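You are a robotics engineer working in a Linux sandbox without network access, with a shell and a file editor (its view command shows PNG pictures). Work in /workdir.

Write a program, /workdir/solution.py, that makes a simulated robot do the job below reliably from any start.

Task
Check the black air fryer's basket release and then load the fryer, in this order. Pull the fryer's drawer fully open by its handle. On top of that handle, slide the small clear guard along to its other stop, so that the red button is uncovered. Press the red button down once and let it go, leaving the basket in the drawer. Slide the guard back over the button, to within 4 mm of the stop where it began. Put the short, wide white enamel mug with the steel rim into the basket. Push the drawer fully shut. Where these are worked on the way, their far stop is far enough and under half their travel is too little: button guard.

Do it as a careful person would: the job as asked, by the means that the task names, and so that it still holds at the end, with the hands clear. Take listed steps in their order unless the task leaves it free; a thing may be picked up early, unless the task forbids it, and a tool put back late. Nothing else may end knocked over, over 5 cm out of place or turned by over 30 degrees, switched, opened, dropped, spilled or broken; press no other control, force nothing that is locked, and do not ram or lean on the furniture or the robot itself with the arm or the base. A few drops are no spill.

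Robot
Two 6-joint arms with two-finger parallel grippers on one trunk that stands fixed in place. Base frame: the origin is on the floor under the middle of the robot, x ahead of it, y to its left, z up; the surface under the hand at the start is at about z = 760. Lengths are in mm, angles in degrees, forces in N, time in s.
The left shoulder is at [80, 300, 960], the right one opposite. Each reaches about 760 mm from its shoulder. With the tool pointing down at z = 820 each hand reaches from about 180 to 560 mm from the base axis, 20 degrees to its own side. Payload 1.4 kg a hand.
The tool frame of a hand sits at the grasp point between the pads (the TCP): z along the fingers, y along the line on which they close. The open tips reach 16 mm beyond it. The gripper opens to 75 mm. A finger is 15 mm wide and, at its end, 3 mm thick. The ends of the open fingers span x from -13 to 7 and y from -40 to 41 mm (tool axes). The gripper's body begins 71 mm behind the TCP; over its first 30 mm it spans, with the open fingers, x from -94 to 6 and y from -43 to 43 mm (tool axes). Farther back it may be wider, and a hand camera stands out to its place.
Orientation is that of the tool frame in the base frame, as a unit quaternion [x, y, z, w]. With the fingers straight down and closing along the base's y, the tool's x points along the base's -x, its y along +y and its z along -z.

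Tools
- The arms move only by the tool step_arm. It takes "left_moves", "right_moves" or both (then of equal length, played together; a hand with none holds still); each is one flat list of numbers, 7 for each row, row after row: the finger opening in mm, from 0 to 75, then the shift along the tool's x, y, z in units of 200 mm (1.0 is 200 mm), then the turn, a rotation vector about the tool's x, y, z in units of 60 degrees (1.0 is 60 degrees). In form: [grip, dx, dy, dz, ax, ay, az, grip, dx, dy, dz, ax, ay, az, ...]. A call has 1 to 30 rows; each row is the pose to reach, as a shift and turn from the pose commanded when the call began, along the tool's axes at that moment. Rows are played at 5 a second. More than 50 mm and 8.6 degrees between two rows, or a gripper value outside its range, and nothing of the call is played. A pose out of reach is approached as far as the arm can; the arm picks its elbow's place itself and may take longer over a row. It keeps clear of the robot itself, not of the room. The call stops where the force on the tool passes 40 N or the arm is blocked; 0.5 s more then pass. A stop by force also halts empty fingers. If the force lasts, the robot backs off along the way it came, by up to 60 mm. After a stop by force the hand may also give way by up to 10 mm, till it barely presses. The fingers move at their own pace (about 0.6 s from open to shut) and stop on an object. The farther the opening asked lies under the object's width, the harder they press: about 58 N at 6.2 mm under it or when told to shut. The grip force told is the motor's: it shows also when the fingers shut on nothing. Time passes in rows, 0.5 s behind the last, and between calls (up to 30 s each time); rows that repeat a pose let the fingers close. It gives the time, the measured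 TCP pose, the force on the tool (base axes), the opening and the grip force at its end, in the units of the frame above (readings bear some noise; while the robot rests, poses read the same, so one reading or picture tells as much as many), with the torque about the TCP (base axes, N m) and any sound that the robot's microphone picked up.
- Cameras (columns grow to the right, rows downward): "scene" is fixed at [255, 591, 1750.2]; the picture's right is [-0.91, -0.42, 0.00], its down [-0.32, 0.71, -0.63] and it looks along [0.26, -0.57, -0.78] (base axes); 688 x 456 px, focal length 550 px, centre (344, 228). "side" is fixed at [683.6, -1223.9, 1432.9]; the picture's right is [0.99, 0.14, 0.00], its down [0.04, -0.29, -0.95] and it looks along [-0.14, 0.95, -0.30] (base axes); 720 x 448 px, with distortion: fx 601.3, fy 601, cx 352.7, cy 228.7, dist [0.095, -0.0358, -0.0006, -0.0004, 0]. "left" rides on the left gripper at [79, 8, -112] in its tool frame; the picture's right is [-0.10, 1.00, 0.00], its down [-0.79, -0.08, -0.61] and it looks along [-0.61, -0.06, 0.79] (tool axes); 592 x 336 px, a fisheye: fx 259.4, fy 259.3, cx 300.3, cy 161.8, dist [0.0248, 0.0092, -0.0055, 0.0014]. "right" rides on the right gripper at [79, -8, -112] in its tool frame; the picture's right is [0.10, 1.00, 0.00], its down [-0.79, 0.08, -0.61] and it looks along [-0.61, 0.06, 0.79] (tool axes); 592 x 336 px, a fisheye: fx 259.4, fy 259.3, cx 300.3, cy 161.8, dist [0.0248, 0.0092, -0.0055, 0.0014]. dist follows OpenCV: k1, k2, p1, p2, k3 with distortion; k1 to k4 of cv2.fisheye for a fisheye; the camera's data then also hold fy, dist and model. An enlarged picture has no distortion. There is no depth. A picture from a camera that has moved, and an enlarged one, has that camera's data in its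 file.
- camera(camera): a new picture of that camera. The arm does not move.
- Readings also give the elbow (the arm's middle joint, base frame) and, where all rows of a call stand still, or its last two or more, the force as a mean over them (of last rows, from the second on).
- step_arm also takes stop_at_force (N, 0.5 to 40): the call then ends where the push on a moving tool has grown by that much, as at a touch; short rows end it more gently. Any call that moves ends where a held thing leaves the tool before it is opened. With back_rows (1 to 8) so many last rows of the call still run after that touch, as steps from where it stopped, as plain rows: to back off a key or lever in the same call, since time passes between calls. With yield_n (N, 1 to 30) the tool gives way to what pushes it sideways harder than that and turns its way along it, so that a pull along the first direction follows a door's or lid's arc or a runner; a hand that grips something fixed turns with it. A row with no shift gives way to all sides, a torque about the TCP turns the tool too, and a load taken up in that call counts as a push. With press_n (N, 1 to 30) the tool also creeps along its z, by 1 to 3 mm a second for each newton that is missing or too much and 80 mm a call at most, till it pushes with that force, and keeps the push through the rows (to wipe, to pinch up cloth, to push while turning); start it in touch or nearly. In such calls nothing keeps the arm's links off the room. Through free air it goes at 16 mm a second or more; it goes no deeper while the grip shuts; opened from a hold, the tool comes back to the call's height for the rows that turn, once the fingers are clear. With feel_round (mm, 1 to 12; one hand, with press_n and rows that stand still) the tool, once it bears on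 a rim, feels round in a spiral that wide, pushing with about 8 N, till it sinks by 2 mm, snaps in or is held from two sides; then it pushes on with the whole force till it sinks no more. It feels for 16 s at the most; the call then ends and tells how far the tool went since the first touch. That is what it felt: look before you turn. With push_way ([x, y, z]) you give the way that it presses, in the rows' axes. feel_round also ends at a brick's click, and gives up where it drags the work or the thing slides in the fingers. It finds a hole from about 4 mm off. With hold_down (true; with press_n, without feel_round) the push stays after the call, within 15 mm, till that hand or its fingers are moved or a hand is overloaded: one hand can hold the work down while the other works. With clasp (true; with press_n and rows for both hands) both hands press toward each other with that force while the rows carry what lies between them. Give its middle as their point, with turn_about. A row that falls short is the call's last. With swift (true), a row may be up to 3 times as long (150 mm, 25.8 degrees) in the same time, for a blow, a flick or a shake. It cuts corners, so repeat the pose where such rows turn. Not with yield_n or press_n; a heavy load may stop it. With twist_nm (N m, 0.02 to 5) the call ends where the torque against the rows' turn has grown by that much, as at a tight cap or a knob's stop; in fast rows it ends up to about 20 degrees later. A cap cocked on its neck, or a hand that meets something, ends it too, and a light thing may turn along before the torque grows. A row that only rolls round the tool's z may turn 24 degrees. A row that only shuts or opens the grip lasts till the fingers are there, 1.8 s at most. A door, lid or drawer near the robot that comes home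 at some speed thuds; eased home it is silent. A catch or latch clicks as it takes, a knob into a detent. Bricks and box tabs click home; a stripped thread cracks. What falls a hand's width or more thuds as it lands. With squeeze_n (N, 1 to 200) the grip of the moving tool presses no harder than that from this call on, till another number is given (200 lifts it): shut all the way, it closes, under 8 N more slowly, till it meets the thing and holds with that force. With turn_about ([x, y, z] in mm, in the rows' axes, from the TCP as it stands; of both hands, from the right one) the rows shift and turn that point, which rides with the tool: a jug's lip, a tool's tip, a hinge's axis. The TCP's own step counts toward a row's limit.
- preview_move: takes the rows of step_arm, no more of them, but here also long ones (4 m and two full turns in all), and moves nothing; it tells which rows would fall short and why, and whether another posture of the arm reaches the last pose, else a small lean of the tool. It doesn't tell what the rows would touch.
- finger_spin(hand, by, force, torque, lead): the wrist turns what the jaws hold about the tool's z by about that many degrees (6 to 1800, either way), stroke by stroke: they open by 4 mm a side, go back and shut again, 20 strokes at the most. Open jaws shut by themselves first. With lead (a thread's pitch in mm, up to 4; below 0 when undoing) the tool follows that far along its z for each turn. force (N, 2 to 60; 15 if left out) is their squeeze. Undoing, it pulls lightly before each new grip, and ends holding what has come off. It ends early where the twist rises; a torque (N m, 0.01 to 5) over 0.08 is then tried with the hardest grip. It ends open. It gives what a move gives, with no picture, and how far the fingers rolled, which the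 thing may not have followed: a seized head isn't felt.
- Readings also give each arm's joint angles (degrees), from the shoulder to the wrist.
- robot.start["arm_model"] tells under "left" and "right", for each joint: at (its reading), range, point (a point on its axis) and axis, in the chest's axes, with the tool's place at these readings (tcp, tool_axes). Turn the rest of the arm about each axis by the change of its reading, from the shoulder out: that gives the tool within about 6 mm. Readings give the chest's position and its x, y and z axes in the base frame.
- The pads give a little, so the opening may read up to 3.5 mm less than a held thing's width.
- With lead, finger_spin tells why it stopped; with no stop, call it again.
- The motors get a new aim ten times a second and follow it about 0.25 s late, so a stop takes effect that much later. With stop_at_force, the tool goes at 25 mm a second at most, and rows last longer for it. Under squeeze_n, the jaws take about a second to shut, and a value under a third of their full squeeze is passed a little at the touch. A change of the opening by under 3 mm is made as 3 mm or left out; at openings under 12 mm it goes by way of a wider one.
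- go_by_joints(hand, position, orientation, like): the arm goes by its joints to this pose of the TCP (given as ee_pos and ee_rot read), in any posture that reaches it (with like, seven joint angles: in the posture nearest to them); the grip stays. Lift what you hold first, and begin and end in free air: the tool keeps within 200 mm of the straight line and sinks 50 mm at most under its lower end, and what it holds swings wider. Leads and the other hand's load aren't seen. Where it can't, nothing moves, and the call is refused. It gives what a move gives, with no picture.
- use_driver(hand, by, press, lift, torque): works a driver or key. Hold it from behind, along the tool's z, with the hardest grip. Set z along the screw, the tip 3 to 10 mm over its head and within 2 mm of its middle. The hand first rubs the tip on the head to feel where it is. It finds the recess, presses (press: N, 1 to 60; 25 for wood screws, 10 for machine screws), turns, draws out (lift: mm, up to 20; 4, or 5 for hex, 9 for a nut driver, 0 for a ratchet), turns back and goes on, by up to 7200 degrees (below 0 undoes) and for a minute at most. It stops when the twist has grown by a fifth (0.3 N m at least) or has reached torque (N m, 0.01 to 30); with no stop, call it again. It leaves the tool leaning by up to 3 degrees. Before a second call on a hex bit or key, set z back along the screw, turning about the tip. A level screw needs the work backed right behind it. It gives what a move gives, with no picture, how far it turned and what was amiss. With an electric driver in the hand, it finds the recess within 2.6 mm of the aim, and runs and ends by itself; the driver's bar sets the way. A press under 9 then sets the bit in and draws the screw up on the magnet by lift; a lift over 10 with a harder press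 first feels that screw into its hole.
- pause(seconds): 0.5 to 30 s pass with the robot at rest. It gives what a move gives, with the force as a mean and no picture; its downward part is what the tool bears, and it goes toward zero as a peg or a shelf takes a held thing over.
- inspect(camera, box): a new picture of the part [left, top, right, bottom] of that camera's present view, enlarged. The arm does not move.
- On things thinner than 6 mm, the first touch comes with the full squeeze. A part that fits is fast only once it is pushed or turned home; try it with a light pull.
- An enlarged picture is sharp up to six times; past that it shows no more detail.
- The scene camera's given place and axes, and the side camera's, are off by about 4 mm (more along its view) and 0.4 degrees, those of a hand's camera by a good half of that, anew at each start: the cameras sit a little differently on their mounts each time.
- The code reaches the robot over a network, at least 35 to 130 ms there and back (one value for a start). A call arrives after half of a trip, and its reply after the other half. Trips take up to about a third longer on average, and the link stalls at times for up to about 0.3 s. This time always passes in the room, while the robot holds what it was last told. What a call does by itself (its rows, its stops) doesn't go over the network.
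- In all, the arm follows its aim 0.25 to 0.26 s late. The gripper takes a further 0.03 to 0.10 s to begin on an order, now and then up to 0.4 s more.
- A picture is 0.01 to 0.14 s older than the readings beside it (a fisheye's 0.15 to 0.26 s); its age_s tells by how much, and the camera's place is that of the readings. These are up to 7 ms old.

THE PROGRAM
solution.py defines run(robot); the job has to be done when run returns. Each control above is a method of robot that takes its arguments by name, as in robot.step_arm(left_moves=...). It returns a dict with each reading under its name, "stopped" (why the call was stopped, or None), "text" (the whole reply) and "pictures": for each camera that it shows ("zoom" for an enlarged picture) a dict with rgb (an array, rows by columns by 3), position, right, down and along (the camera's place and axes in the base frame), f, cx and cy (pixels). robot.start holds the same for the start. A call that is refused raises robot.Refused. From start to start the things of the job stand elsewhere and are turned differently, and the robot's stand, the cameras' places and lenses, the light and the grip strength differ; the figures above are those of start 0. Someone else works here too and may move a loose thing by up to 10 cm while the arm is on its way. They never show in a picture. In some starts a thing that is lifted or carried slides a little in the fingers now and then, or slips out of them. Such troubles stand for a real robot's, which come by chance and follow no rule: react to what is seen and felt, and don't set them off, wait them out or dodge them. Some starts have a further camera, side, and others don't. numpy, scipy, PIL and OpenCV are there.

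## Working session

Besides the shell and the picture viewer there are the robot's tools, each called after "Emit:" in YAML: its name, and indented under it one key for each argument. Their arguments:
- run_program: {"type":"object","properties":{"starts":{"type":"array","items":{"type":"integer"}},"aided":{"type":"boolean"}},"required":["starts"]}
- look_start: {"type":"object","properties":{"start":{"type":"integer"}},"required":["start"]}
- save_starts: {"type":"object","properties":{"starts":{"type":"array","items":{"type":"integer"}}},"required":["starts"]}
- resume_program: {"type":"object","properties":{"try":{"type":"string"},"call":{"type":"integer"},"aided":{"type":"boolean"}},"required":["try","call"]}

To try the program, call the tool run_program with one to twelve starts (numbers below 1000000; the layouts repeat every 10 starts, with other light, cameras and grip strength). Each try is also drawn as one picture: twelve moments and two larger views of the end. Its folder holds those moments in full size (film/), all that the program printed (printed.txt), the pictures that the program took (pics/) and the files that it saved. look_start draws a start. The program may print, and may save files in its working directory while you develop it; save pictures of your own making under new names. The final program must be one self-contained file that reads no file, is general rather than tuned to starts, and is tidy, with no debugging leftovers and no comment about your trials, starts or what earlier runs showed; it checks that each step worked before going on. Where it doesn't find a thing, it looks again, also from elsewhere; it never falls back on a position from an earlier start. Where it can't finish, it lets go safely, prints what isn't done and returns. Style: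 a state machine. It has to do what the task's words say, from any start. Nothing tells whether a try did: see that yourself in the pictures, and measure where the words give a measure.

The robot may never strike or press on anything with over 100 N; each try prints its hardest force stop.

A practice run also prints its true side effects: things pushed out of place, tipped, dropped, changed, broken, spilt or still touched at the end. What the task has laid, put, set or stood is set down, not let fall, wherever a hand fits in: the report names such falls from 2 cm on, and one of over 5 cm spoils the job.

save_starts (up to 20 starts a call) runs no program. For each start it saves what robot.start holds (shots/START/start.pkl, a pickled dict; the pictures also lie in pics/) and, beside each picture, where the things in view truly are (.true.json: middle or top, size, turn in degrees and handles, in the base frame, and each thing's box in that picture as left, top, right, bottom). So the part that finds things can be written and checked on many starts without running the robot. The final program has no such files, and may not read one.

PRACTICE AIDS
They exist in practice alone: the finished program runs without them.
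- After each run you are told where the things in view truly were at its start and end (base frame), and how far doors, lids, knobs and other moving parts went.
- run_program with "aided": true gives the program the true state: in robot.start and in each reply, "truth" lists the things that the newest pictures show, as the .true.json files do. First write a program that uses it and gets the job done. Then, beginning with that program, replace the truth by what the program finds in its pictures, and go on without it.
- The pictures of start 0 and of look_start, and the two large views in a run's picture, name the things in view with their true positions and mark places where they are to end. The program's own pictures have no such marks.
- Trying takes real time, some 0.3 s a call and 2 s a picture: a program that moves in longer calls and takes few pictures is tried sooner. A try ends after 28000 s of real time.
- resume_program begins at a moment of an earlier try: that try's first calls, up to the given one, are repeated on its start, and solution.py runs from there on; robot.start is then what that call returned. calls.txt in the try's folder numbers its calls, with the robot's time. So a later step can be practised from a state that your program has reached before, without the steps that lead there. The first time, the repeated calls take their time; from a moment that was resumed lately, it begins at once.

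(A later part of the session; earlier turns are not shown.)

```bash
cd /workdir && ls && ls src runs && wc -l src/* && cat build.sh && cat src/a_base.py
```

```text
__pycache__
ba.pkl
ba.py
build.sh
data.py
devlib.py
dv.py
exp1.py
exp2.py
exp3.py
fit1.py
geo.py
guard.py
kin.py
mont.py
pics
prof.py
rect.py
runs
scale.py
search.py
shots
show.py
solution.py
src
start0
t_arm.py
t_f2.py
t_f3.py
t_fryer.py
t_grip.py
t_guard.py
t_handle.py
t_mh.py
t_mug.py
t_plan.py
t_tips.py
v
runs:
002_start0
002_start10
002_start3
003_start3
004_start3
005_start3
006_start2
006_start5
010_start6
011_start6
011_start8

src:
a_base.py
b_handle.py
c_find.py
d_mug.py
e_arm.py
f_plan.py
g_job.py
z_dev.py
  175 src/a_base.py
  158 src/b_handle.py
   40 src/c_find.py
  101 src/d_mug.py
  234 src/e_arm.py
  109 src/f_plan.py
  414 src/g_job.py
   40 src/z_dev.py
 1271 total
#!/bin/bash
cd /workdir; if [ "$1" = final ]; then cat src/[a-y]_*.py | grep -v '^ *note(' > solution.py; else cat src/[a-z]_*.py > solution.py; fi; python3 -m py_compile solution.py
"""Check an air fryer's basket release, then load the fryer with the enamel mug.

The right hand works the drawer, the guard and the button. The left hand holds
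the handle up while the button is pressed, and sets the mug into the basket.
Lengths are in mm and angles in degrees. The fryer's own axes have their origin
on top of the red button: u into the fryer, v to its left, w up.
"""
import cv2
import numpy as np
from scipy.interpolate import PchipInterpolator
from scipy.ndimage import gaussian_filter1d, map_coordinates
from scipy.optimize import least_squares
from scipy.spatial.transform import Rotation

UP = np.array([0.0, 0.0, 1.0])
TABLE = 760.0
SAFE_Z = TABLE + 275.0

# The fryer.
BUTTON_Z = TABLE + 195.0
BODY_U = 160.0
BASKET_U = 159.0
BASKET_RIM_W = -18.0
BASKET_FLOOR_W = -148.0
DRAWER_TRAVEL = 235.0
GUARD_TRAVEL = 22.0
BUTTON_TRAVEL = 5.0

# The mug.
MUG_RADIUS = 40.0
MUG_HEIGHT = 77.0
RIM_Z = TABLE + MUG_HEIGHT
GRASP_DEPTH = 12.0


class Trouble(Exception):
    """A step did not work out."""


# ---------------------------------------------------------------- geometry

def unit(v):
    v = np.asarray(v, float)
    return v / np.linalg.norm(v)


def turn(rotvec):
    return Rotation.from_rotvec(np.asarray(rotvec, float), degrees=True).as_matrix()


def turn_of(matrix):
    return Rotation.from_matrix(matrix).as_rotvec(degrees=True)


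def heading(v):
    return float(np.degrees(np.arctan2(v[1], v[0])))


def wrap(angle):
    return (angle + 180.0) % 360.0 - 180.0


def circle(angles):
    a = np.radians(angles)
    return np.stack([np.cos(a), np.sin(a), np.zeros_like(a)], -1)


def tool_axes(yaw, lean, roll=0.0):
    """Fingers pointing down, then leaning forward by lean along the heading yaw."""
    return turn([0, 0, yaw]) @ turn([0, -lean, 0]) @ np.diag([-1.0, 1.0, -1.0]) @ turn([0, 0, roll])


class Pose:
    """An origin p and axes R (as columns) in the base frame."""

    def __init__(self, p, R):
        self.p, self.R = np.array(p, float), np.array(R, float)

    def world(self, local):
        return np.asarray(local, float) @ self.R.T + self.p

    def local(self, world):
        return (np.asarray(world, float) - self.p) @ self.R

    def moved(self, shift):
        return Pose(self.p + shift, self.R)

    def nudged(self, x):
        """Shifted by x[:3] and turned by x[3:], both in its own axes."""
        return Pose(self.world(x[:3]), self.R @ turn(x[3:]))

    def inverse(self):
        return Pose(-self.p @ self.R, self.R.T)

    def __matmul__(self, other):
        return Pose(self.world(other.p), self.R @ other.R)


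# ---------------------------------------------------------------- pictures

def project(pic, points):
    """Pixel coordinates of base-frame points; pixel centres lie at halves."""
    d = np.asarray(points, float) - pic["position"]
    x, y, z = d @ pic["right"], d @ pic["down"], d @ pic["along"]
    if pic.get("model") == "fisheye":
        r = np.hypot(x, y) + 1e-9
        t = np.arctan2(r, z)
        gain = t * np.polyval(np.r_[pic["dist"][::-1], 1.0], t * t) / r
        a, b = x * gain, y * gain
    else:
        z = np.maximum(z, 1e-3)
        a, b = x / z, y / z
        if pic.get("model") == "radial":
            k1, k2, _, _, k3 = pic["dist"]
            gain = np.polyval([k3, k2, k1, 1.0], np.minimum(a * a + b * b, 1.0))
            a, b = a * gain, b * gain
    return np.stack([pic["cx"] + pic["f"] * a, pic["cy"] + pic.get("fy", pic["f"]) * b], -1)


def ray(pic, pixel):
    """The direction in which a pixel looks."""
    axes = np.array([pic["right"], pic["down"], pic["along"]])
    start = (np.asarray(pixel, float) - [pic["cx"], pic["cy"]]) / pic["f"]
    fit = least_squares(lambda s: project(pic, pic["position"] + np.r_[s, 1.0] @ axes) - pixel, start)
    return unit(np.r_[fit.x, 1.0] @ axes)


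def at_height(pic, pixel, z):
    way = ray(pic, pixel)
    return pic["position"] + way * (z - pic["position"][2]) / min(way[2], -1e-3)


def inside(pic, pixels, margin=2.0):
    height, width = pic["rgb"].shape[:2]
    x, y = pixels[..., 0], pixels[..., 1]
    return (x > margin) & (x < width - margin) & (y > margin) & (y < height - margin)


def sample(image, pixels):
    return map_coordinates(image, [pixels[..., 1] - 0.5, pixels[..., 0] - 0.5], order=1, mode="nearest")


def scale_at(pic, point):
    """Pixels per mm at a point."""
    d = np.asarray(point, float) - pic["position"]
    return pic["f"] / (np.linalg.norm(d) if pic.get("model") == "fisheye" else max(d @ pic["along"], 1.0))


def grey(pic, blur=0.8):
    return cv2.GaussianBlur(pic["rgb"].astype(np.float32).mean(2), (0, 0), blur)


def redness(pic, blur=0.8):
    rgb = cv2.GaussianBlur(pic["rgb"].astype(np.float32), (0, 0), blur)
    return rgb[..., 0] - np.maximum(rgb[..., 1], rgb[..., 2])


def red_spots(pic):
    """Middle and area of each clearly red patch."""
    red = redness(pic)
    mask = (red > 28) & (red > 0.2 * cv2.GaussianBlur(pic["rgb"][..., 0].astype(np.float32), (0, 0), 0.8))
    _, _, stats, middles = cv2.connectedComponentsWithStats(mask.astype(np.uint8))
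    return [(middle + 0.5, area) for middle, area in zip(middles[1:], stats[1:, cv2.CC_STAT_AREA])]



def steepest(read, at, normals, reach):
    """The steepest drop in what read gives along each normal, and how far it is to be trusted."""
    steps = np.arange(-reach - 1, reach + 1.01, 0.5)
    values = read(at[:, None] + steps[:, None] * normals[:, None])
    drop = -np.gradient(gaussian_filter1d(values, 1, axis=1), 0.5, axis=1)
    best, rows = drop[:, 1:-1].argmax(1) + 1, np.arange(len(at))
    before, peak, after = drop[rows, best - 1], drop[rows, best], drop[rows, best + 1]
    fine = np.clip(0.5 * (before - after) / (before - 2 * peak + after - 1e-9), -0.5, 0.5)
    return at + normals * (steps[best] + 0.5 * fine)[:, None], np.clip((peak - 2) / 8, 0, 1)
```

```bash
cd /workdir && cat src/e_arm.py
```

```text
# ---------------------------------------------------------------- the arms

JOINTS = [0, 1, 3, 4, 5, 6]
FINGERTIP = np.array([5.0, 0.0, 16.0])


def blend(a, b, share):
    return Pose(a.p + share * (b.p - a.p), a.R @ turn(share * turn_of(a.R.T @ b.R)))


def apart(a, b):
    """Distance and angle between two poses."""
    return np.linalg.norm(b.p - a.p), np.linalg.norm(turn_of(a.R.T @ b.R))


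class Linkage:
    """The kinematics of one arm."""

    def __init__(self, start, hand):
        model = start["arm_model"][hand]
        chest = Pose(start["chest position"], np.transpose(start["chest axes"]))
        self.home = np.array(model["at"])[JOINTS]
        self.points = chest.world(np.array(model["point"])[JOINTS])
        self.axes = np.array([unit(chest.R @ model["axis"][j]) for j in JOINTS])
        self.tool = Pose(chest.world(model["tcp"]), turn(turn_of(chest.R @ np.transpose(model["tool_axes"]))))
        self.low, self.high = (np.array(model["range"])[JOINTS] + [4, -4]).T
        self.low[2] = 27.0  # the controller does not stretch the elbow any farther
        self.base = self.points[0] * [1, 1, 0]

    def chain(self, angles):
        """The tool's pose, and a point and the axis of each joint."""
        body, points, axes = Pose(np.zeros(3), np.eye(3)), [], []
        turns = turn(self.axes * (angles - self.home)[:, None])
        for point, axis, spin in zip(self.points, self.axes, turns):
            points.append(body.world(point))
            axes.append(body.R @ axis)
            body = Pose(body.world(point - spin @ point), body.R @ spin)
        return Pose(body.world(self.tool.p), body.R @ self.tool.R), np.array(points), np.array(axes)

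    def angles(self, pose):
        """The joint angles for a pose, or None where it is out of reach."""
        angles = self.home.copy()
        angles[0] += heading(pose.p - 200 * pose.R[:, 2] - self.base) * np.sign(self.axes[0, 2])
        for _ in range(20):
            now, points, axes = self.chain(angles)
            miss = np.r_[pose.p - now.p, 3 * turn_of(pose.R @ now.R.T)]
            if np.linalg.norm(miss) < 0.3:
                return angles
            rates = np.c_[np.radians(np.cross(axes, now.p - points)), 3 * axes].T
            step = np.linalg.solve(rates.T @ rates + 0.02 * np.eye(6), rates.T @ miss)
            angles = np.clip(angles + step / max(1.0, np.abs(step).max() / 25), self.low, self.high)
        return None

    def reaches(self, pose):
        return self.angles(pose) is not None

    def sweep(self, start, goal):
        """Poses from start to goal along which all joints turn evenly."""
        a, b = self.angles(start), self.angles(goal)
        if b is None:
            raise Trouble("a pose is out of reach")
        count = int(np.abs(b - (self.home if a is None else a)).max() / 4) + 2
        shares = (1 - np.cos(np.linspace(0, np.pi, count + 1)[1:])) / 2
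        if a is None:
            return [blend(start, goal, share) for share in shares]
        return [self.chain(a + share * (b - a))[0] for share in shares]


class Arm:
    """One arm with its camera.

    The readings come from the motors and are some millimetres and degrees off.
    anchor() takes that error from the sight of a known thing; from then on all
    poses and pictures are corrected by it.
    """

    def __init__(self, robot, hand):
        self.robot, self.hand = robot, hand
        self.linkage = Linkage(robot.start, hand)
        self.take(robot.start)
        self.command, self.grip = self.reading, 75.0
        self.shift, self.tilt = np.zeros(3), np.eye(3)
        lens = robot.start["pictures"][hand]
        self.lens = dict(lens, position=self.reading.local(lens["position"]),
                         **{axis: lens[axis] @ self.reading.R for axis in ("right", "down", "along")})
        self.lens_error = np.zeros(3)

    def take(self, reply):
        self.reading = Pose(reply[self.hand + "_ee_pos"], Rotation.from_quat(reply[self.hand + "_ee_rot"]).as_matrix())
        self.force = np.array(reply[self.hand + "_ft_force"], float)
        self.width = float(reply[self.hand + "_width"])

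    @property
    def pose(self):
        return Pose(self.reading.p - self.shift, self.tilt.T @ self.reading.R)

    def as_read(self, pose):
        return Pose(pose.p + self.shift, self.tilt @ pose.R)

    def reaches(self, pose):
        return self.linkage.reaches(self.as_read(pose))

    def anchor(self, seen, known):
        """Correct the readings so that a thing seen at one pose comes to lie at its known one."""
        now = self.pose
        self.shift = self.reading.p - known.world(seen.local(now.p))
        self.tilt = self.reading.R @ (known.R @ seen.R.T @ now.R).T

    def unanchor(self):
        self.shift, self.tilt = np.zeros(3), np.eye(3)

    def play(self, commands, **options):
        """Command these poses, a row each. Returns why the arm stopped short, or None."""
        for first in range(0, len(commands), 30):
            part, start = commands[first:first + 30], self.command
            rows = [np.r_[self.grip, start.local(pose.p) / 200, turn_of(start.R.T @ pose.R) / 60] for pose in part]
            reply = self.robot.step_arm(**{self.hand + "_moves": np.ravel(rows).tolist()}, **options)
            self.take(reply)
            self.command = self.reading if reply["stopped"] else part[-1]
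            if reply["stopped"]:
                return reply["stopped"]
        return None

    def follow(self, commands, step=40.0):
        """Go through the commanded poses in straight lines, at most step mm to a row."""
        rows, last = [], self.command
        for pose in commands:
            distance, angle = apart(last, pose)
            count = int(max(distance / step, angle / min(8.0, 1 + step / 3))) + 1
            rows += [blend(last, pose, (i + 1) / count) for i in range(count)]
            last = pose
        stop = self.play(rows)
        if stop:
            raise Trouble(f"the {self.hand} arm was stopped: {stop}")

    def move(self, *poses, step=30.0):
        if not all(self.reaches(pose) for pose in poses):
            raise Trouble(f"the {self.hand} arm cannot reach")
        self.follow([self.as_read(pose) for pose in poses], step)

    def travel(self, pose):
        self.follow(self.linkage.sweep(self.command, self.as_read(pose)))

    def aloft(self, pose):
        """The pose raised above the open drawer, and drawn in as far as the arm needs for that."""
        inward = unit((self.linkage.base - pose.p) * [1, 1, 0])
        for back in range(0, 301, 15):
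            raised = pose.moved(max(0.0, SAFE_Z - pose.p[2]) * UP + back * inward)
            if self.reaches(raised):
                return raised
        raise Trouble(f"the {self.hand} arm cannot reach")

    def come_over(self, pose):
        """Go to a pose by way of the free air above the things."""
        if np.linalg.norm((pose.p - self.pose.p)[:2]) > 80:
            if self.pose.p[2] < SAFE_Z - 20:
                self.move(self.aloft(self.pose))
            self.travel(self.aloft(pose))
        self.move(pose)

    def push(self, shift, step=10.0):
        """Shift the command, whatever the hand is lagging."""
        self.follow([self.command.moved(shift)], step)

    def settle(self, place, within=1.5, tries=10):
        """Work the TCP onto a place against the joints' friction."""
        gain = 0.7
        for _ in range(tries):
            miss = place - self.pose.p
            if np.linalg.norm(miss) < within or np.linalg.norm(self.command.p - self.reading.p + miss) > 28:
                break
            before = self.reading.p
            self.push(gain * miss)
            stuck = (self.reading.p - before) @ unit(miss) < 0.25 * np.linalg.norm(miss)
            gain = min(1.3, 1.4 * gain) if stuck else 0.6

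    def go(self, pose, within=1.5, step=20.0):
        self.move(pose, step=step)
        self.settle(pose.p, within)

    def lead(self, way):
        """How far the command is ahead of the hand along a way."""
        return (self.command.p - self.reading.p) @ way

    def bear(self, way, lead=0.0):
        """Set that lead; the soft joints turn it into a push of some 1.3 N per mm."""
        self.push(way * (lead - self.lead(way)), 5)

    def drag(self, way, distance, stride, extra):
        """Draw what the hand holds along a way, up to a distance or until it stalls.

        It has stalled when the lead has grown by extra mm. Returns whether it did.
        """
        start, least = self.pose.p, np.inf
        while (self.pose.p - start) @ way < distance:
            before = self.pose.p
            self.push(stride * way, min(stride, 12))
            if (self.pose.p - before) @ way > 0.6 * stride:
                least = min(least + 0.5, self.lead(way))
            if self.lead(way) > min(least, 7) + extra:
                return True
        return False

    def fingers(self, opening, squeeze=None):
        self.grip = float(opening)
        self.play([self.command] * (7 if squeeze else 4), **({"squeeze_n": squeeze} if squeeze else {}))

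    def corrected(self, pic):
        now, back = self.pose, self.tilt.T
        return dict(pic, position=now.world(self.reading.local(pic["position"]) + self.lens_error),
                    **{axis: back @ pic[axis] for axis in ("right", "down", "along")})

    def picture(self):
        return self.corrected(self.robot.camera(camera=self.hand)["pictures"][self.hand])

    def close_up(self, place, radius):
        """An enlarged picture of what lies within a radius of a place."""
        local = self.pose.local(place)
        height, width = self.lens["rgb"].shape[:2]
        half = np.clip(radius * scale_at(self.lens, local), 30, height / 2 - 1)
        middle = np.clip(project(self.lens, local), half, [width - half, height - half])
        box = np.r_[middle - half, middle + half].astype(int).tolist()
        return self.corrected(self.robot.inspect(camera=self.hand, box=box)["pictures"]["zoom"])

    def calibrate(self):
        """Take the camera's true seat on the hand from where the open fingertips show."""
        tips = self.pose.world([[5.6, s * (self.width / 2 + 2.1), 16] for s in (-1, 1)])
        pic = self.close_up(self.pose.world(FINGERTIP), 55)
        seen = [find_fingertip(pic, tip) for tip in tips]
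        if all(tip is not None for tip in seen):
            error = least_squares(lambda x: (project(pic, tips - x) - seen).ravel(), np.zeros(3)).x
            if np.linalg.norm(error) < 15:
                self.lens_error += error @ self.pose.R
```

```bash
cd /workdir && cat src/g_job.py; cat src/f_plan.py; cat src/z_dev.py
```

```text
# ---------------------------------------------------------------- the job

# Poses of the hands in the handle's axes.
HANDLE_GRASP = Pose([-38, 0, -56], tool_axes(0, 60))
HANDLE_PROP = Pose([-41, 0, -68], tool_axes(-90, 80, -13))
SIDE_VIEW = Pose([-25, 60, 75], tool_axes(-90, 66))
OVER_BUTTON = tool_axes(0, 30)


def tip_at(u, w, v=0.0):
    """The right hand's pose with its fingertips at a place over the handle."""
    return Pose([u, v, w] - OVER_BUTTON @ FINGERTIP, OVER_BUTTON)


class Job:
    """A state machine: each state does one step, checks it and returns the next state."""

    def __init__(self, robot):
        self.robot = robot
        self.left, self.right = Arm(robot, "left"), Arm(robot, "right")
        self.fixed_cameras = [name for name in ("scene", "side") if name in robot.start["pictures"]]
        self.fryer = None  # the button's pose while the drawer is shut
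        self.drawn = 0.0  # how far the drawer is out
        self.mug = None  # the rim's pose as last seen, x towards the mug's handle
        self.held = None  # the mug's pose in the hand that holds it
        self.shut_guard_look = None

    @property
    def inward(self):
        return self.fryer.R[:, 0]

    @property
    def handle(self):
        return self.handle_at(self.drawn)

    def handle_at(self, drawn):
        return self.fryer.moved(-drawn * self.inward)

    # ------------------------------------------------------------ looking

    def fixed_picture(self, name):
        return self.robot.camera(camera=name)["pictures"][name]

    def fixed_close_up(self, name, place, radius):
        pic = self.robot.start["pictures"][name]
        height, width = pic["rgb"].shape[:2]
        half = min(radius * scale_at(pic, place), height / 2 - 1)
        middle = np.clip(project(pic, place), half, [width - half, height - half])
        return self.robot.inspect(camera=name, box=np.r_[middle - half, middle + half].astype(int).tolist())["pictures"]["zoom"]

    def viewpoints(self, lean):
        """Pictures of the table from ever more places."""
        for name in self.fixed_cameras:
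            yield self.fixed_picture(name)
        for arm, bearings in ((self.right, (20, 60, -20)), (self.left, (-50, -10))):
            for bearing in bearings:
                arm.come_over(Pose(arm.linkage.base + 280 * circle(bearing) + (SAFE_Z + 40) * UP, tool_axes(bearing, lean)))
                yield arm.picture()
            self.park(arm)

    def sight_handle(self, arm, edges, search=False):
        """Anchor an arm on the handle. Returns the picture and the handle's pose in it."""
        if search:
            guess = onto_button(arm.close_up(self.handle.p, 120), self.handle, 90)
            if guess is None:
                raise Trouble("the red button is not in sight")
            arm.anchor(guess, self.handle)
        pic = arm.close_up(self.handle.world([0, 0, -5]), 42)
        seen, share = fit_edges(pic, np.vstack(edges), self.handle)
        note('sight', arm.hand, self.handle.local(seen.p), turn_of(self.handle.R.T @ seen.R), share)
        if share < 0.5:
            raise Trouble("the handle is not plainly seen")
        arm.anchor(seen, self.handle)
        return pic, seen

    def sight_top(self, search=False):
        edges = [handle_edges(), button_edges()] + ([catch_edges()] if self.drawn > 100 else [])
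        return self.sight_handle(self.right, edges, search)

    def look_at_guard(self):
        """Bring the right hand over the guard and tell where the guard's rear edge shows."""
        right = self.right
        right.fingers(50)
        view = self.handle @ tip_at(-12, 24)
        if np.linalg.norm(right.pose.p - view.p) > 30:
            right.come_over(self.handle @ tip_at(-25, 40))
            self.sight_top(search=True)
        right.go(view, 2)
        look = guard_sight(*self.sight_top())
        note('guard', look)
        return look

    def guard_is_open(self, look):
        return look[1] < 0.6 * self.shut_guard_look[1] and look[2] > self.shut_guard_look[2] + 0.15

    def guard_is_shut(self, look):
        return look[1] > 0.6 * self.shut_guard_look[1] and abs(look[0] - self.shut_guard_look[0]) < 2.0

    def hover(self, arm, place):
        """A pose from which an arm's camera sees the whole of a mug at a place, or None."""
        bearing = heading(place - arm.linkage.base)
        for lean in (10, 20, 30):
            for skew in (0, -25, 25):
                axes = tool_axes(bearing + skew, lean)
                pose = Pose(place - axes @ [10, 0, 90], axes)
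                if arm.reaches(pose) and fryer_gap(self.handle, self.drawn, pose, hand_balls(75)) > 25:
                    return pose
        return None

    def sight_mug(self, arm, place):
        """The rim's place as an arm's readings have it, if the mug stands near the given one."""
        arm.unanchor()
        arm.fingers(75)
        for _ in range(3):
            pose = self.hover(arm, place)
            if pose is None:
                return None
            arm.come_over(pose)
            score, found = find_rims(arm.picture(), place, 130)[0]
            note('wide', arm.hand, score, found)
            if score < 0.2:
                return None
            if np.linalg.norm(found - place) < 35:
                pic = arm.close_up(found - 15 * UP, 100)
                rim, share = fit_rim(pic, Pose(found, np.eye(3)))
                note('rim', rim.p, turn_of(rim.R), share)
                return (rim.p, pic) if share > 0.5 and abs(rim.p[2] - RIM_Z - 6) < 26 else None
            place = found
        return None

    def handle_votes(self, place):
        """Scores for the way the mug's handle points, from the fixed cameras."""
        votes = np.zeros(len(YAWS))
        for name in self.fixed_cameras:
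            pic = self.fixed_close_up(name, place - 25 * UP, 125)
            score, rim = find_rims(pic, place, 45)[0]
            if score > 0.3:
                votes += handle_scores(pic, rim)
            note('votes', name, score, rim, YAWS[votes.argmax()], votes.max())
        return votes

    def mug_guesses(self):
        """Places where the mug may stand, the likeliest first."""
        if self.mug is not None:
            yield self.mug.p
        middle = (self.left.linkage.base + self.right.linkage.base) / 2 + [350, -130, 0]
        for pic in self.viewpoints(lean=5):
            for score, place in find_rims(pic, middle, 400):
                if score > 0.33:
                    yield place

    # ------------------------------------------------------------ judging where the mug stands

    def loading_grasp(self, mug):
        """The left hand's best grasp for taking a mug to the open basket, or None."""
        handle, best = self.handle_at(DRAWER_TRAVEL), (-np.inf, None)
        grasps = [(pose, cost) for pose, cost in rim_grasps(self.left, mug, (22, 28))
                  if fryer_gap(handle, DRAWER_TRAVEL, pose, hand_balls(44)) > 25]
        for pose, cost in sorted(grasps, key=lambda grasp: grasp[1])[:8]:
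            held = pose.inverse() @ mug
            gap, _ = plan_loading(self.left, handle, held)
            if gap > 8 and gap - cost > best[0] and upward(self.left, pose, held, LIFTS):
                best = gap - cost, pose
        return best[1]

    def in_the_way(self, mug):
        """Whether the drawer, or a hand that works on it, would come too near a mug."""
        handle = self.handle_at(DRAWER_TRAVEL)
        poses = [self.handle_at(drawn) @ HANDLE_GRASP for drawn in np.arange(0, DRAWER_TRAVEL + 46, 20)]
        poses += [handle @ HANDLE_PROP.moved([0, v, 0]) for v in (0, 30, 60)]
        body = np.c_[mug.p[None] - [0, 0, 20], 72]
        return (min(mug_gap(mug, pose, hand_balls(60)) for pose in poses) < 18
                or fryer_gap(handle, DRAWER_TRAVEL, Pose(np.zeros(3), np.eye(3)), body) < 10)

    # ------------------------------------------------------------ motions

    def park(self, arm):
        bearing = 10 if arm is self.left else -45
        arm.come_over(Pose(arm.linkage.base + 300 * circle(bearing) + SAFE_Z * UP, tool_axes(bearing, 10)))

    def grasp_handle(self):
        right = self.right
        right.fingers(75)
        right.come_over(next(pose for pose in (self.handle @ tip_at(u, 25) for u in range(-60, -260, -10))
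                             if right.reaches(pose.moved(15 * self.inward))))
        self.sight_top(search=True)
        grasp = self.handle @ HANDLE_GRASP
        right.move(grasp.moved(-60 * self.inward + 70 * UP), grasp.moved(-45 * self.inward + 10 * UP))
        right.go(grasp, 2.5)
        right.fingers(0, squeeze=50)
        note('grip', right.width)
        if not 31 < right.width < 39:
            self.release_handle()
            raise Trouble("the fingers missed the handle")

    def release_handle(self):
        right = self.right
        right.bear(self.inward)
        right.fingers(62)
        right.move(right.pose.moved(-40 * self.inward + 10 * UP), right.pose.moved(-55 * self.inward + 80 * UP))

    def slide_guard(self, start, end):
        """Pinch the guard's sides and slide it from one stop to the other."""
        right, height = self.right, -1.0
        right.go(self.handle @ tip_at(-2 - start, 7), 1.5, step=8)
        self.sight_top()
        for _ in range(4):
            right.settle((self.handle @ tip_at(-2 - start, height)).p, 0.9)
            right.fingers(0, squeeze=15)
            note('pinch', right.width, self.handle.local(right.pose.world(FINGERTIP)))
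            if 25 < right.width < 34.5:
                way = self.inward * np.sign(start - end)
                right.push(0.7 * GUARD_TRAVEL * way, 3)
                stalled = right.drag(way, 0.3 * GUARD_TRAVEL + 9, 2.5, 5)
                note('slid', stalled, right.lead(way), right.width, self.handle.local(right.pose.world(FINGERTIP)))
                right.bear(way, 1)
                break
            height += 2.0 if right.width > 30 else -2.5
            right.fingers(50)
        right.fingers(50)
        right.push(22 * UP)

    def pick(self, arm, grasp, place):
        """Pinch the mug's rim and lift it a little."""
        arm.fingers(44)
        arm.move(grasp.moved(-75 * grasp.R[:, 2] + 15 * UP))
        arm.go(grasp.moved(-50 * grasp.R[:, 2]), 2.5)
        rim, share = fit_rim(arm.close_up(place, 80), Pose(place, np.eye(3)))
        note('again', rim.p - place, share)
        if share < 0.3 or np.linalg.norm(rim.p - place) > 20:
            raise Trouble("the mug is no longer where it was seen")
        arm.go(grasp.moved(rim.p - place), 2, step=15)
        arm.fingers(0, squeeze=200)
        note('mug grip', arm.width)
        if not 0.5 < arm.width < 9:
            arm.fingers(44)
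            arm.move(arm.pose.moved(-60 * arm.pose.R[:, 2]))
            raise Trouble("the fingers missed the mug's rim")
        self.held = grasp.inverse() @ Pose(place, self.mug.R)
        arm.go(arm.pose.moved(14 * UP), 3, step=6)
        self.sight_held(arm)

    def sight_held(self, arm):
        """Check that the mug hangs in the hand, and take note how."""
        mug = arm.pose @ self.held
        rim, share = fit_rim(arm.close_up(mug.p, 75), mug, sway=8)
        note('held', mug.local(rim.p), turn_of(mug.R.T @ rim.R), share, arm.width)

    # ------------------------------------------------------------ states

    def survey(self):
        for arm in (self.left, self.right):
            arm.calibrate()
            note('lens', arm.hand, arm.lens_error)
            self.park(arm)
        self.fryer = next(filter(None, map(find_fryer, self.viewpoints(lean=35))), None)
        if self.fryer is None:
            raise Trouble("the fryer was not found")
        note('fryer', self.fryer.p, heading(self.inward))
        return self.check_mug

    def check_mug(self):
        """See, while there is room, that the mug stands clear of the drawer and within the left arm's reach."""
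        for place in self.mug_guesses():
            votes = self.handle_votes(place)
            seen = self.sight_mug(self.right, place)
            if seen:
                votes += handle_scores(seen[1], seen[0])
                self.mug = Pose([*seen[0][:2], RIM_Z], turn([0, 0, YAWS[votes.argmax()]]))
                note('mug', self.mug.p, heading(self.mug.R[:, 0]), self.in_the_way(self.mug))
                return self.open_drawer
        raise Trouble("the mug was not found")

    def open_drawer(self):
        right, way = self.right, -self.inward
        self.grasp_handle()
        start = right.pose.p + self.drawn * self.inward
        try:
            stuck = right.drag(way, 15, 3, 18)
            note('crack', stuck, right.lead(way), right.force)
            if not stuck:
                right.drag(way, DRAWER_TRAVEL - 45 - (right.pose.p - start) @ way, 30, 20)
                stuck = right.drag(way, 60, 3, 6)
            note('pulled', stuck, (right.pose.p - start) @ self.fryer.R, right.lead(way), right.force)
        finally:
            self.drawn = min(DRAWER_TRAVEL, (right.pose.p - start) @ way)
            self.release_handle()
        if not stuck or self.drawn < DRAWER_TRAVEL - 5:
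            raise Trouble("the drawer did not come to its stop")
        return self.open_guard

    def open_guard(self):
        look = self.look_at_guard()
        self.shut_guard_look = self.shut_guard_look or look
        if self.guard_is_open(look):
            return self.hold_handle
        self.slide_guard(0, GUARD_TRAVEL)
        return self.open_guard

    def hold_handle(self):
        """The open drawer would tip the fryer under the press, so the left hand holds the handle up."""
        left, aside = self.left, self.handle.R[:, 1]
        self.right.move(self.handle @ tip_at(-12, 50), self.handle @ tip_at(-12, 60, -130))
        left.fingers(56)
        left.come_over(self.handle @ SIDE_VIEW)
        self.sight_handle(left, [button_side_edges()], search=True)
        prop = self.handle @ HANDLE_PROP
        left.move(self.handle @ SIDE_VIEW.moved([0, 20, 0]), prop.moved(70 * aside + 10 * UP))
        left.settle(prop.p + 60 * aside, 3)
        left.close_up(self.handle.world([-30, 0, -40]), 70)
        left.go(prop, 2)
        left.close_up(self.handle.world([-30, 0, -40]), 70)
        left.fingers(0, squeeze=50)
        note('prop', left.width, self.handle.local(left.pose.p), left.force)
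        if not 11 < left.width < 23:
            raise Trouble("the left hand missed the handle")
        left.bear(UP, 5)
        left.bear(-self.inward, 4)
        return self.press_button

    def press_button(self):
        right = self.right
        if not self.guard_is_open(self.look_at_guard()):
            raise Trouble("the guard covers the button")
        right.fingers(0, squeeze=30)
        right.go(self.handle @ tip_at(0, 10), 1.2, step=8)
        self.sight_handle(right, [handle_edges(), button_edges()])
        right.settle((self.handle @ tip_at(0, 6)).p, 1.0)
        depth = 0.0
        try:
            while depth < BUTTON_TRAVEL - 0.4 and right.lead(-UP) < 22:
                right.push(-3 * UP, 3)
                depth = button_depth(*self.sight_handle(right, [handle_edges()]))
                note('press', depth, self.handle.local(right.pose.world(FINGERTIP)), right.lead(-UP), right.force)
        finally:
            right.move(self.handle @ tip_at(-2, 24), step=12)
        if depth < 0.7 * BUTTON_TRAVEL:
            raise Trouble("the button did not go down")
        return self.shut_guard

    def shut_guard(self):
        if self.guard_is_shut(self.look_at_guard()):
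            return self.free_handle
        self.slide_guard(GUARD_TRAVEL, 0)
        return self.shut_guard

    def free_handle(self):
        left = self.left
        self.park(self.right)
        left.bear(UP)
        left.bear(self.inward)
        left.fingers(56)
        left.move(left.pose.moved(70 * self.handle.R[:, 1] + 10 * UP), self.handle @ SIDE_VIEW.moved([0, 30, 0]))
        self.park(left)
        return self.take_mug

    def take_mug(self):
        left = self.left
        for place in self.mug_guesses():
            votes = self.handle_votes(place)
            seen = self.sight_mug(left, place)
            if seen:
                votes += handle_scores(seen[1], seen[0])
                self.mug = Pose(seen[0], turn([0, 0, YAWS[votes.argmax()]]))
                grasp = self.loading_grasp(self.mug)
                note('mug', self.mug.p, heading(self.mug.R[:, 0]), grasp and (grasp.p, heading(grasp.R[:, 2])))
                self.pick(left, grasp, self.mug.p)
                return self.load_mug
        raise Trouble("the mug was not found")

    def load_mug(self):
        left = self.left
        left.move(*upward(left, left.pose, self.held, LIFTS), step=20)
        self.sight_held(left)
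        gap, way = plan_loading(left, self.handle, self.held)
        note('way', gap, way[0].p, heading(way[0].R[:, 2]), self.handle.local((way[0] @ self.held).p))
        left.travel(way[-1].moved(15 * UP) if left.reaches(way[-1].moved(15 * UP)) else way[-1])
        left.settle(way[-1].p, 2)
        self.sight_held(left)
        left.picture()
        left.close_up(self.handle.world([100, 0, -10]), 170)
        for pose in way[-2::-1]:
            left.go(pose, 2, step=10)
            note('down', left.force)
        left.picture()
        left.fingers(24)
        left.move(*way[1:], step=15)
        left.picture()
        self.park(left)
        return self.shut_drawer

    def shut_drawer(self):
        right, way = self.right, self.inward
        self.grasp_handle()
        start = right.pose.p + self.drawn * way
        try:
            right.drag(way, self.drawn - 50, 30, 20)
            stuck = right.drag(way, 65, 3, 12)
            note('pushed', stuck, (right.pose.p - start) @ self.fryer.R, right.lead(way), right.force)
        finally:
            self.drawn = max(0.0, (start - right.pose.p) @ way)
            self.release_handle()
        self.park(right)
        return None


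def run(robot):
    state = Job(robot).survey
    for _ in range(25):
        note('==', state.__name__)
        state = state()
        if state is None:
            break

# ---------------------------------------------------------------- planning with the mug

LIFTS = np.arange(30, 211, 30)


def hand_balls(opening):
    """The hand as balls in its own axes: x, y, z and a radius."""
    finger = [(0, 12, 2, 4), (-3, 0, 3, 5), (2, -15, 5, 5), (-16, -15, 4, 5), (1, -35, 8, 7), (-30, -35, 6, 6),
              (0, -55, 12, 8), (-30, -55, 12, 8), (-55, -55, 10, 8), (-72, -57, 10, 8), (-90, -58, 10, 8)]
    balls = [(x, s * (opening / 2 + out), z, r) for s in (-1, 1) for x, z, out, r in finger]
    balls += [(x, y, z, 11) for x in (-4, -30, -58, -84) for y in (-33, -11, 11, 33) for z in (-80, -92)]
    balls += [(-44, 0, z, 31) for z in (-115, -145, -175)]
    balls += [(x, 0, -125, 8) for x in (0, 20, 40, 60)] + [(88, 0, -123, 22)]
    return np.array(balls, float)


def mug_balls():
    """The mug as balls, from the middle of its rim, with x towards its handle."""
    wall = [(*36 * way[:2], z, 5.5) for way in circle(np.arange(0, 360, 30.0)) for z in (-4, -38, -71)]
    return np.array(wall + [(56, 0, -14, 7), (64, 0, -24, 7), (64, 0, -42, 7), (54, 0, -56, 7)], float)


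def beyond(a, b):
    """Signed distance to the region where both a and b are negative."""
    return np.hypot(np.maximum(a, 0), np.maximum(b, 0)) + np.minimum(np.maximum(a, b), 0)


def fryer_gap(handle, drawn, pose, balls):
    """The least gap between balls that ride on a pose and the fryer with its drawer drawn out."""
    u, v, w = handle.local(pose.world(balls[:, :3])).T
    r, angle = np.hypot(u - BASKET_U, v), np.abs(np.arctan2(v, BASKET_U - u))
    inner = np.interp(w, [BASKET_FLOOR_W, BASKET_RIM_W], [88, 95])
    gaps = [beyond(np.maximum(inner - r, r - 107), w - BASKET_RIM_W),
            beyond(np.maximum(np.abs(r - 121.5) - 21.5, (angle - np.radians(56)) * r), w + 7),
            beyond(np.maximum(np.abs(u) - 22, np.abs(v) - 21), w - 7),
            beyond(np.maximum(np.abs(u + 36) - 25, np.abs(v) - 19), w + 10),
            beyond(np.hypot(u - BODY_U - drawn, v) - 95, w - 65) - 47]
    return float((np.min(gaps, axis=0) - balls[:, 3]).min())


def mug_gap(mug, pose, balls):
    """The least gap between balls that ride on a pose and a mug that stands on the table."""
    d = pose.world(balls[:, :3]) - mug.p
    return float((beyond(np.hypot(d[:, 0], d[:, 1]) - 72, d[:, 2]) - balls[:, 3]).min())


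def rim_grasps(arm, mug, leans):
    """Reachable poses that pinch the mug's rim away from its handle, each with a cost."""
    bearing = heading(mug.p - arm.linkage.base)
    for lean in leans:
        for skew in range(-60, 61, 10):
            axes = tool_axes(bearing + skew, lean)
            for side in (-1, 1):
                outward = side * axes[:, 1]
                pose = Pose(mug.p + (MUG_RADIUS - 1) * outward - GRASP_DEPTH * UP, axes)
                from_handle = abs(wrap(heading(outward) - heading(mug.R[:, 0])))
                if from_handle > 45 and arm.reaches(pose.moved(8 * circle(bearing) + 25 * UP)):
                    yield pose, abs(skew) / 10 + max(0, 70 - from_handle) / 5


def within_reach(arm, pose, pivot, least=0):
    """The pose, leaning forward about a pivot no more than the arm needs to reach it, and that lean."""
    way = pose.R[:, 2] - pose.R[:, 0]
    axis = unit(np.cross(way, UP))
    for extra in range(least, 41, 4):
        spin = turn(extra * axis)
        leaning = Pose(pivot + spin @ (pose.p - pivot), spin @ pose.R)
        if arm.reaches(leaning.moved(6 * unit(way * [1, 1, 0]))):
            return leaning, extra
    return None, None


def upward(arm, pose, held, heights):
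    """Poses that raise the held mug straight up from a pose, or None."""
    poses, lean = [], 0
    for height in heights:
        raised = pose.moved(height * UP)
        raised, lean = within_reach(arm, raised, (raised @ held).world([0, 0, -MUG_HEIGHT / 2]), lean)
        if raised is None:
            return None
        poses.append(raised)
    return poses


def plan_loading(arm, handle, held):
    """The way up from where the held mug stands best in the basket, and its least gap.

    held is the mug's pose in the hand's axes.
    """
    mug = mug_balls()
    balls = np.vstack([hand_balls(4.0), np.c_[held.world(mug[:, :3]), mug[:, 3]]])
    bottom = handle.world([BASKET_U, 0, BASKET_FLOOR_W + MUG_HEIGHT])
    bearing = heading(bottom - arm.linkage.base)
    hand = held.inverse()
    hand_yaw = heading(hand.R[:, 2] - hand.R[:, 0])
    options = []
    for skew in range(-45, 46, 5):
        for u in range(-24, 25, 4):
            for v in range(-24, 25, 4):
                pose = Pose(bottom + handle.R @ [u, v, 0], turn([0, 0, bearing + skew - hand_yaw])) @ hand
                options.append((fryer_gap(handle, DRAWER_TRAVEL, pose, balls) - abs(skew) / 50, pose))
    best = -np.inf, None
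    for gap, pose in sorted(options, key=lambda option: -option[0])[:150:3]:
        way = gap > best[0] and upward(arm, pose, held, np.arange(0, 176, 25))
        if way and apart(way[0], pose)[1] < 5:
            gap = min(gap, *(fryer_gap(handle, DRAWER_TRAVEL, step, balls) for step in way))
            best = max(best, (gap, way), key=lambda option: option[0])
    return best

import pickle, io, contextlib, traceback, sys
LOG=[]; OUT=[]; LAST={}
def fmt(x):
    if isinstance(x,(tuple,list)): return '('+' '.join(fmt(y) for y in x)+')'
    if isinstance(x,np.ndarray): return np.array2string(x,precision=1,suppress_small=True,max_line_width=200)
    if isinstance(x,(float,np.floating)): return f'{x:.2f}'
    return str(x)
def note(*a):
    T=LAST.get('T',{}); st=''
    if T: st=' || '+' '.join(str(T.get(k,{}).get('now')) for k in('air fryer drawer','button guard','basket release button'))+' '+str(T.get('basket release button',{}).get('centre'))+' '+str([T.get('enamel mug',{}).get(k) for k in('centre','tilt')])
    OUT.append(f'{len(LOG):3d} '+' '.join(fmt(x) for x in a)+(st if st!=LAST.get('st') else '')); LAST['st']=st
def things(o):
    t=o.get('truth') or []
    return {x['name']:x for x in (t if isinstance(t,list) else t['things'])}
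def truemug(o):
    t=things(o)['enamel mug']; R=turn([0,0,t['yaw']]); return Pose(np.r_[t['centre'][:2],RIM_Z]-14.5*R[:,0],R)
def boxat(p,X,r):
    h=r*scale_at(p,X); H,W=p['rgb'].shape[:2]; c=np.clip(project(p,X),h,[W-h,H-h]); return np.r_[c-h,c+h].astype(int).tolist()
class Spy:
    def __init__(s,r): s._r=r; s.start=r.start; s.Refused=r.Refused; LOG.append(('start',dict(r.start)))
    def __getattr__(s,n):
        f=getattr(s._r,n)
        def g(**k):
            o=f(**k); fr=sys._getframe(1); names=[]
            while fr: names.append(fr.f_code.co_name); fr=fr.f_back
            d=dict(o); d['args']=k; d['stack']=names[:7]; LOG.append((str(len(LOG)),d))
            LAST.setdefault('T',{}).update(things(o))
            if o.get('stopped'): note('STOP',o['stopped'])
            for l in o['text'].split('\n'):
                if 'sound' in l.lower() or 'heard' in l.lower(): note('SOUND',l[:150])
            return o
        return g
_run=run
def run(robot):
    try: _run(Spy(robot))
    except Exception:
        OUT.append(traceback.format_exc()); print(traceback.format_exc()[-400:])
    finally:
        open('out.txt','w').write('\n'.join(OUT)+'\n'); pickle.dump(LOG,open('log.pkl','wb'))
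```

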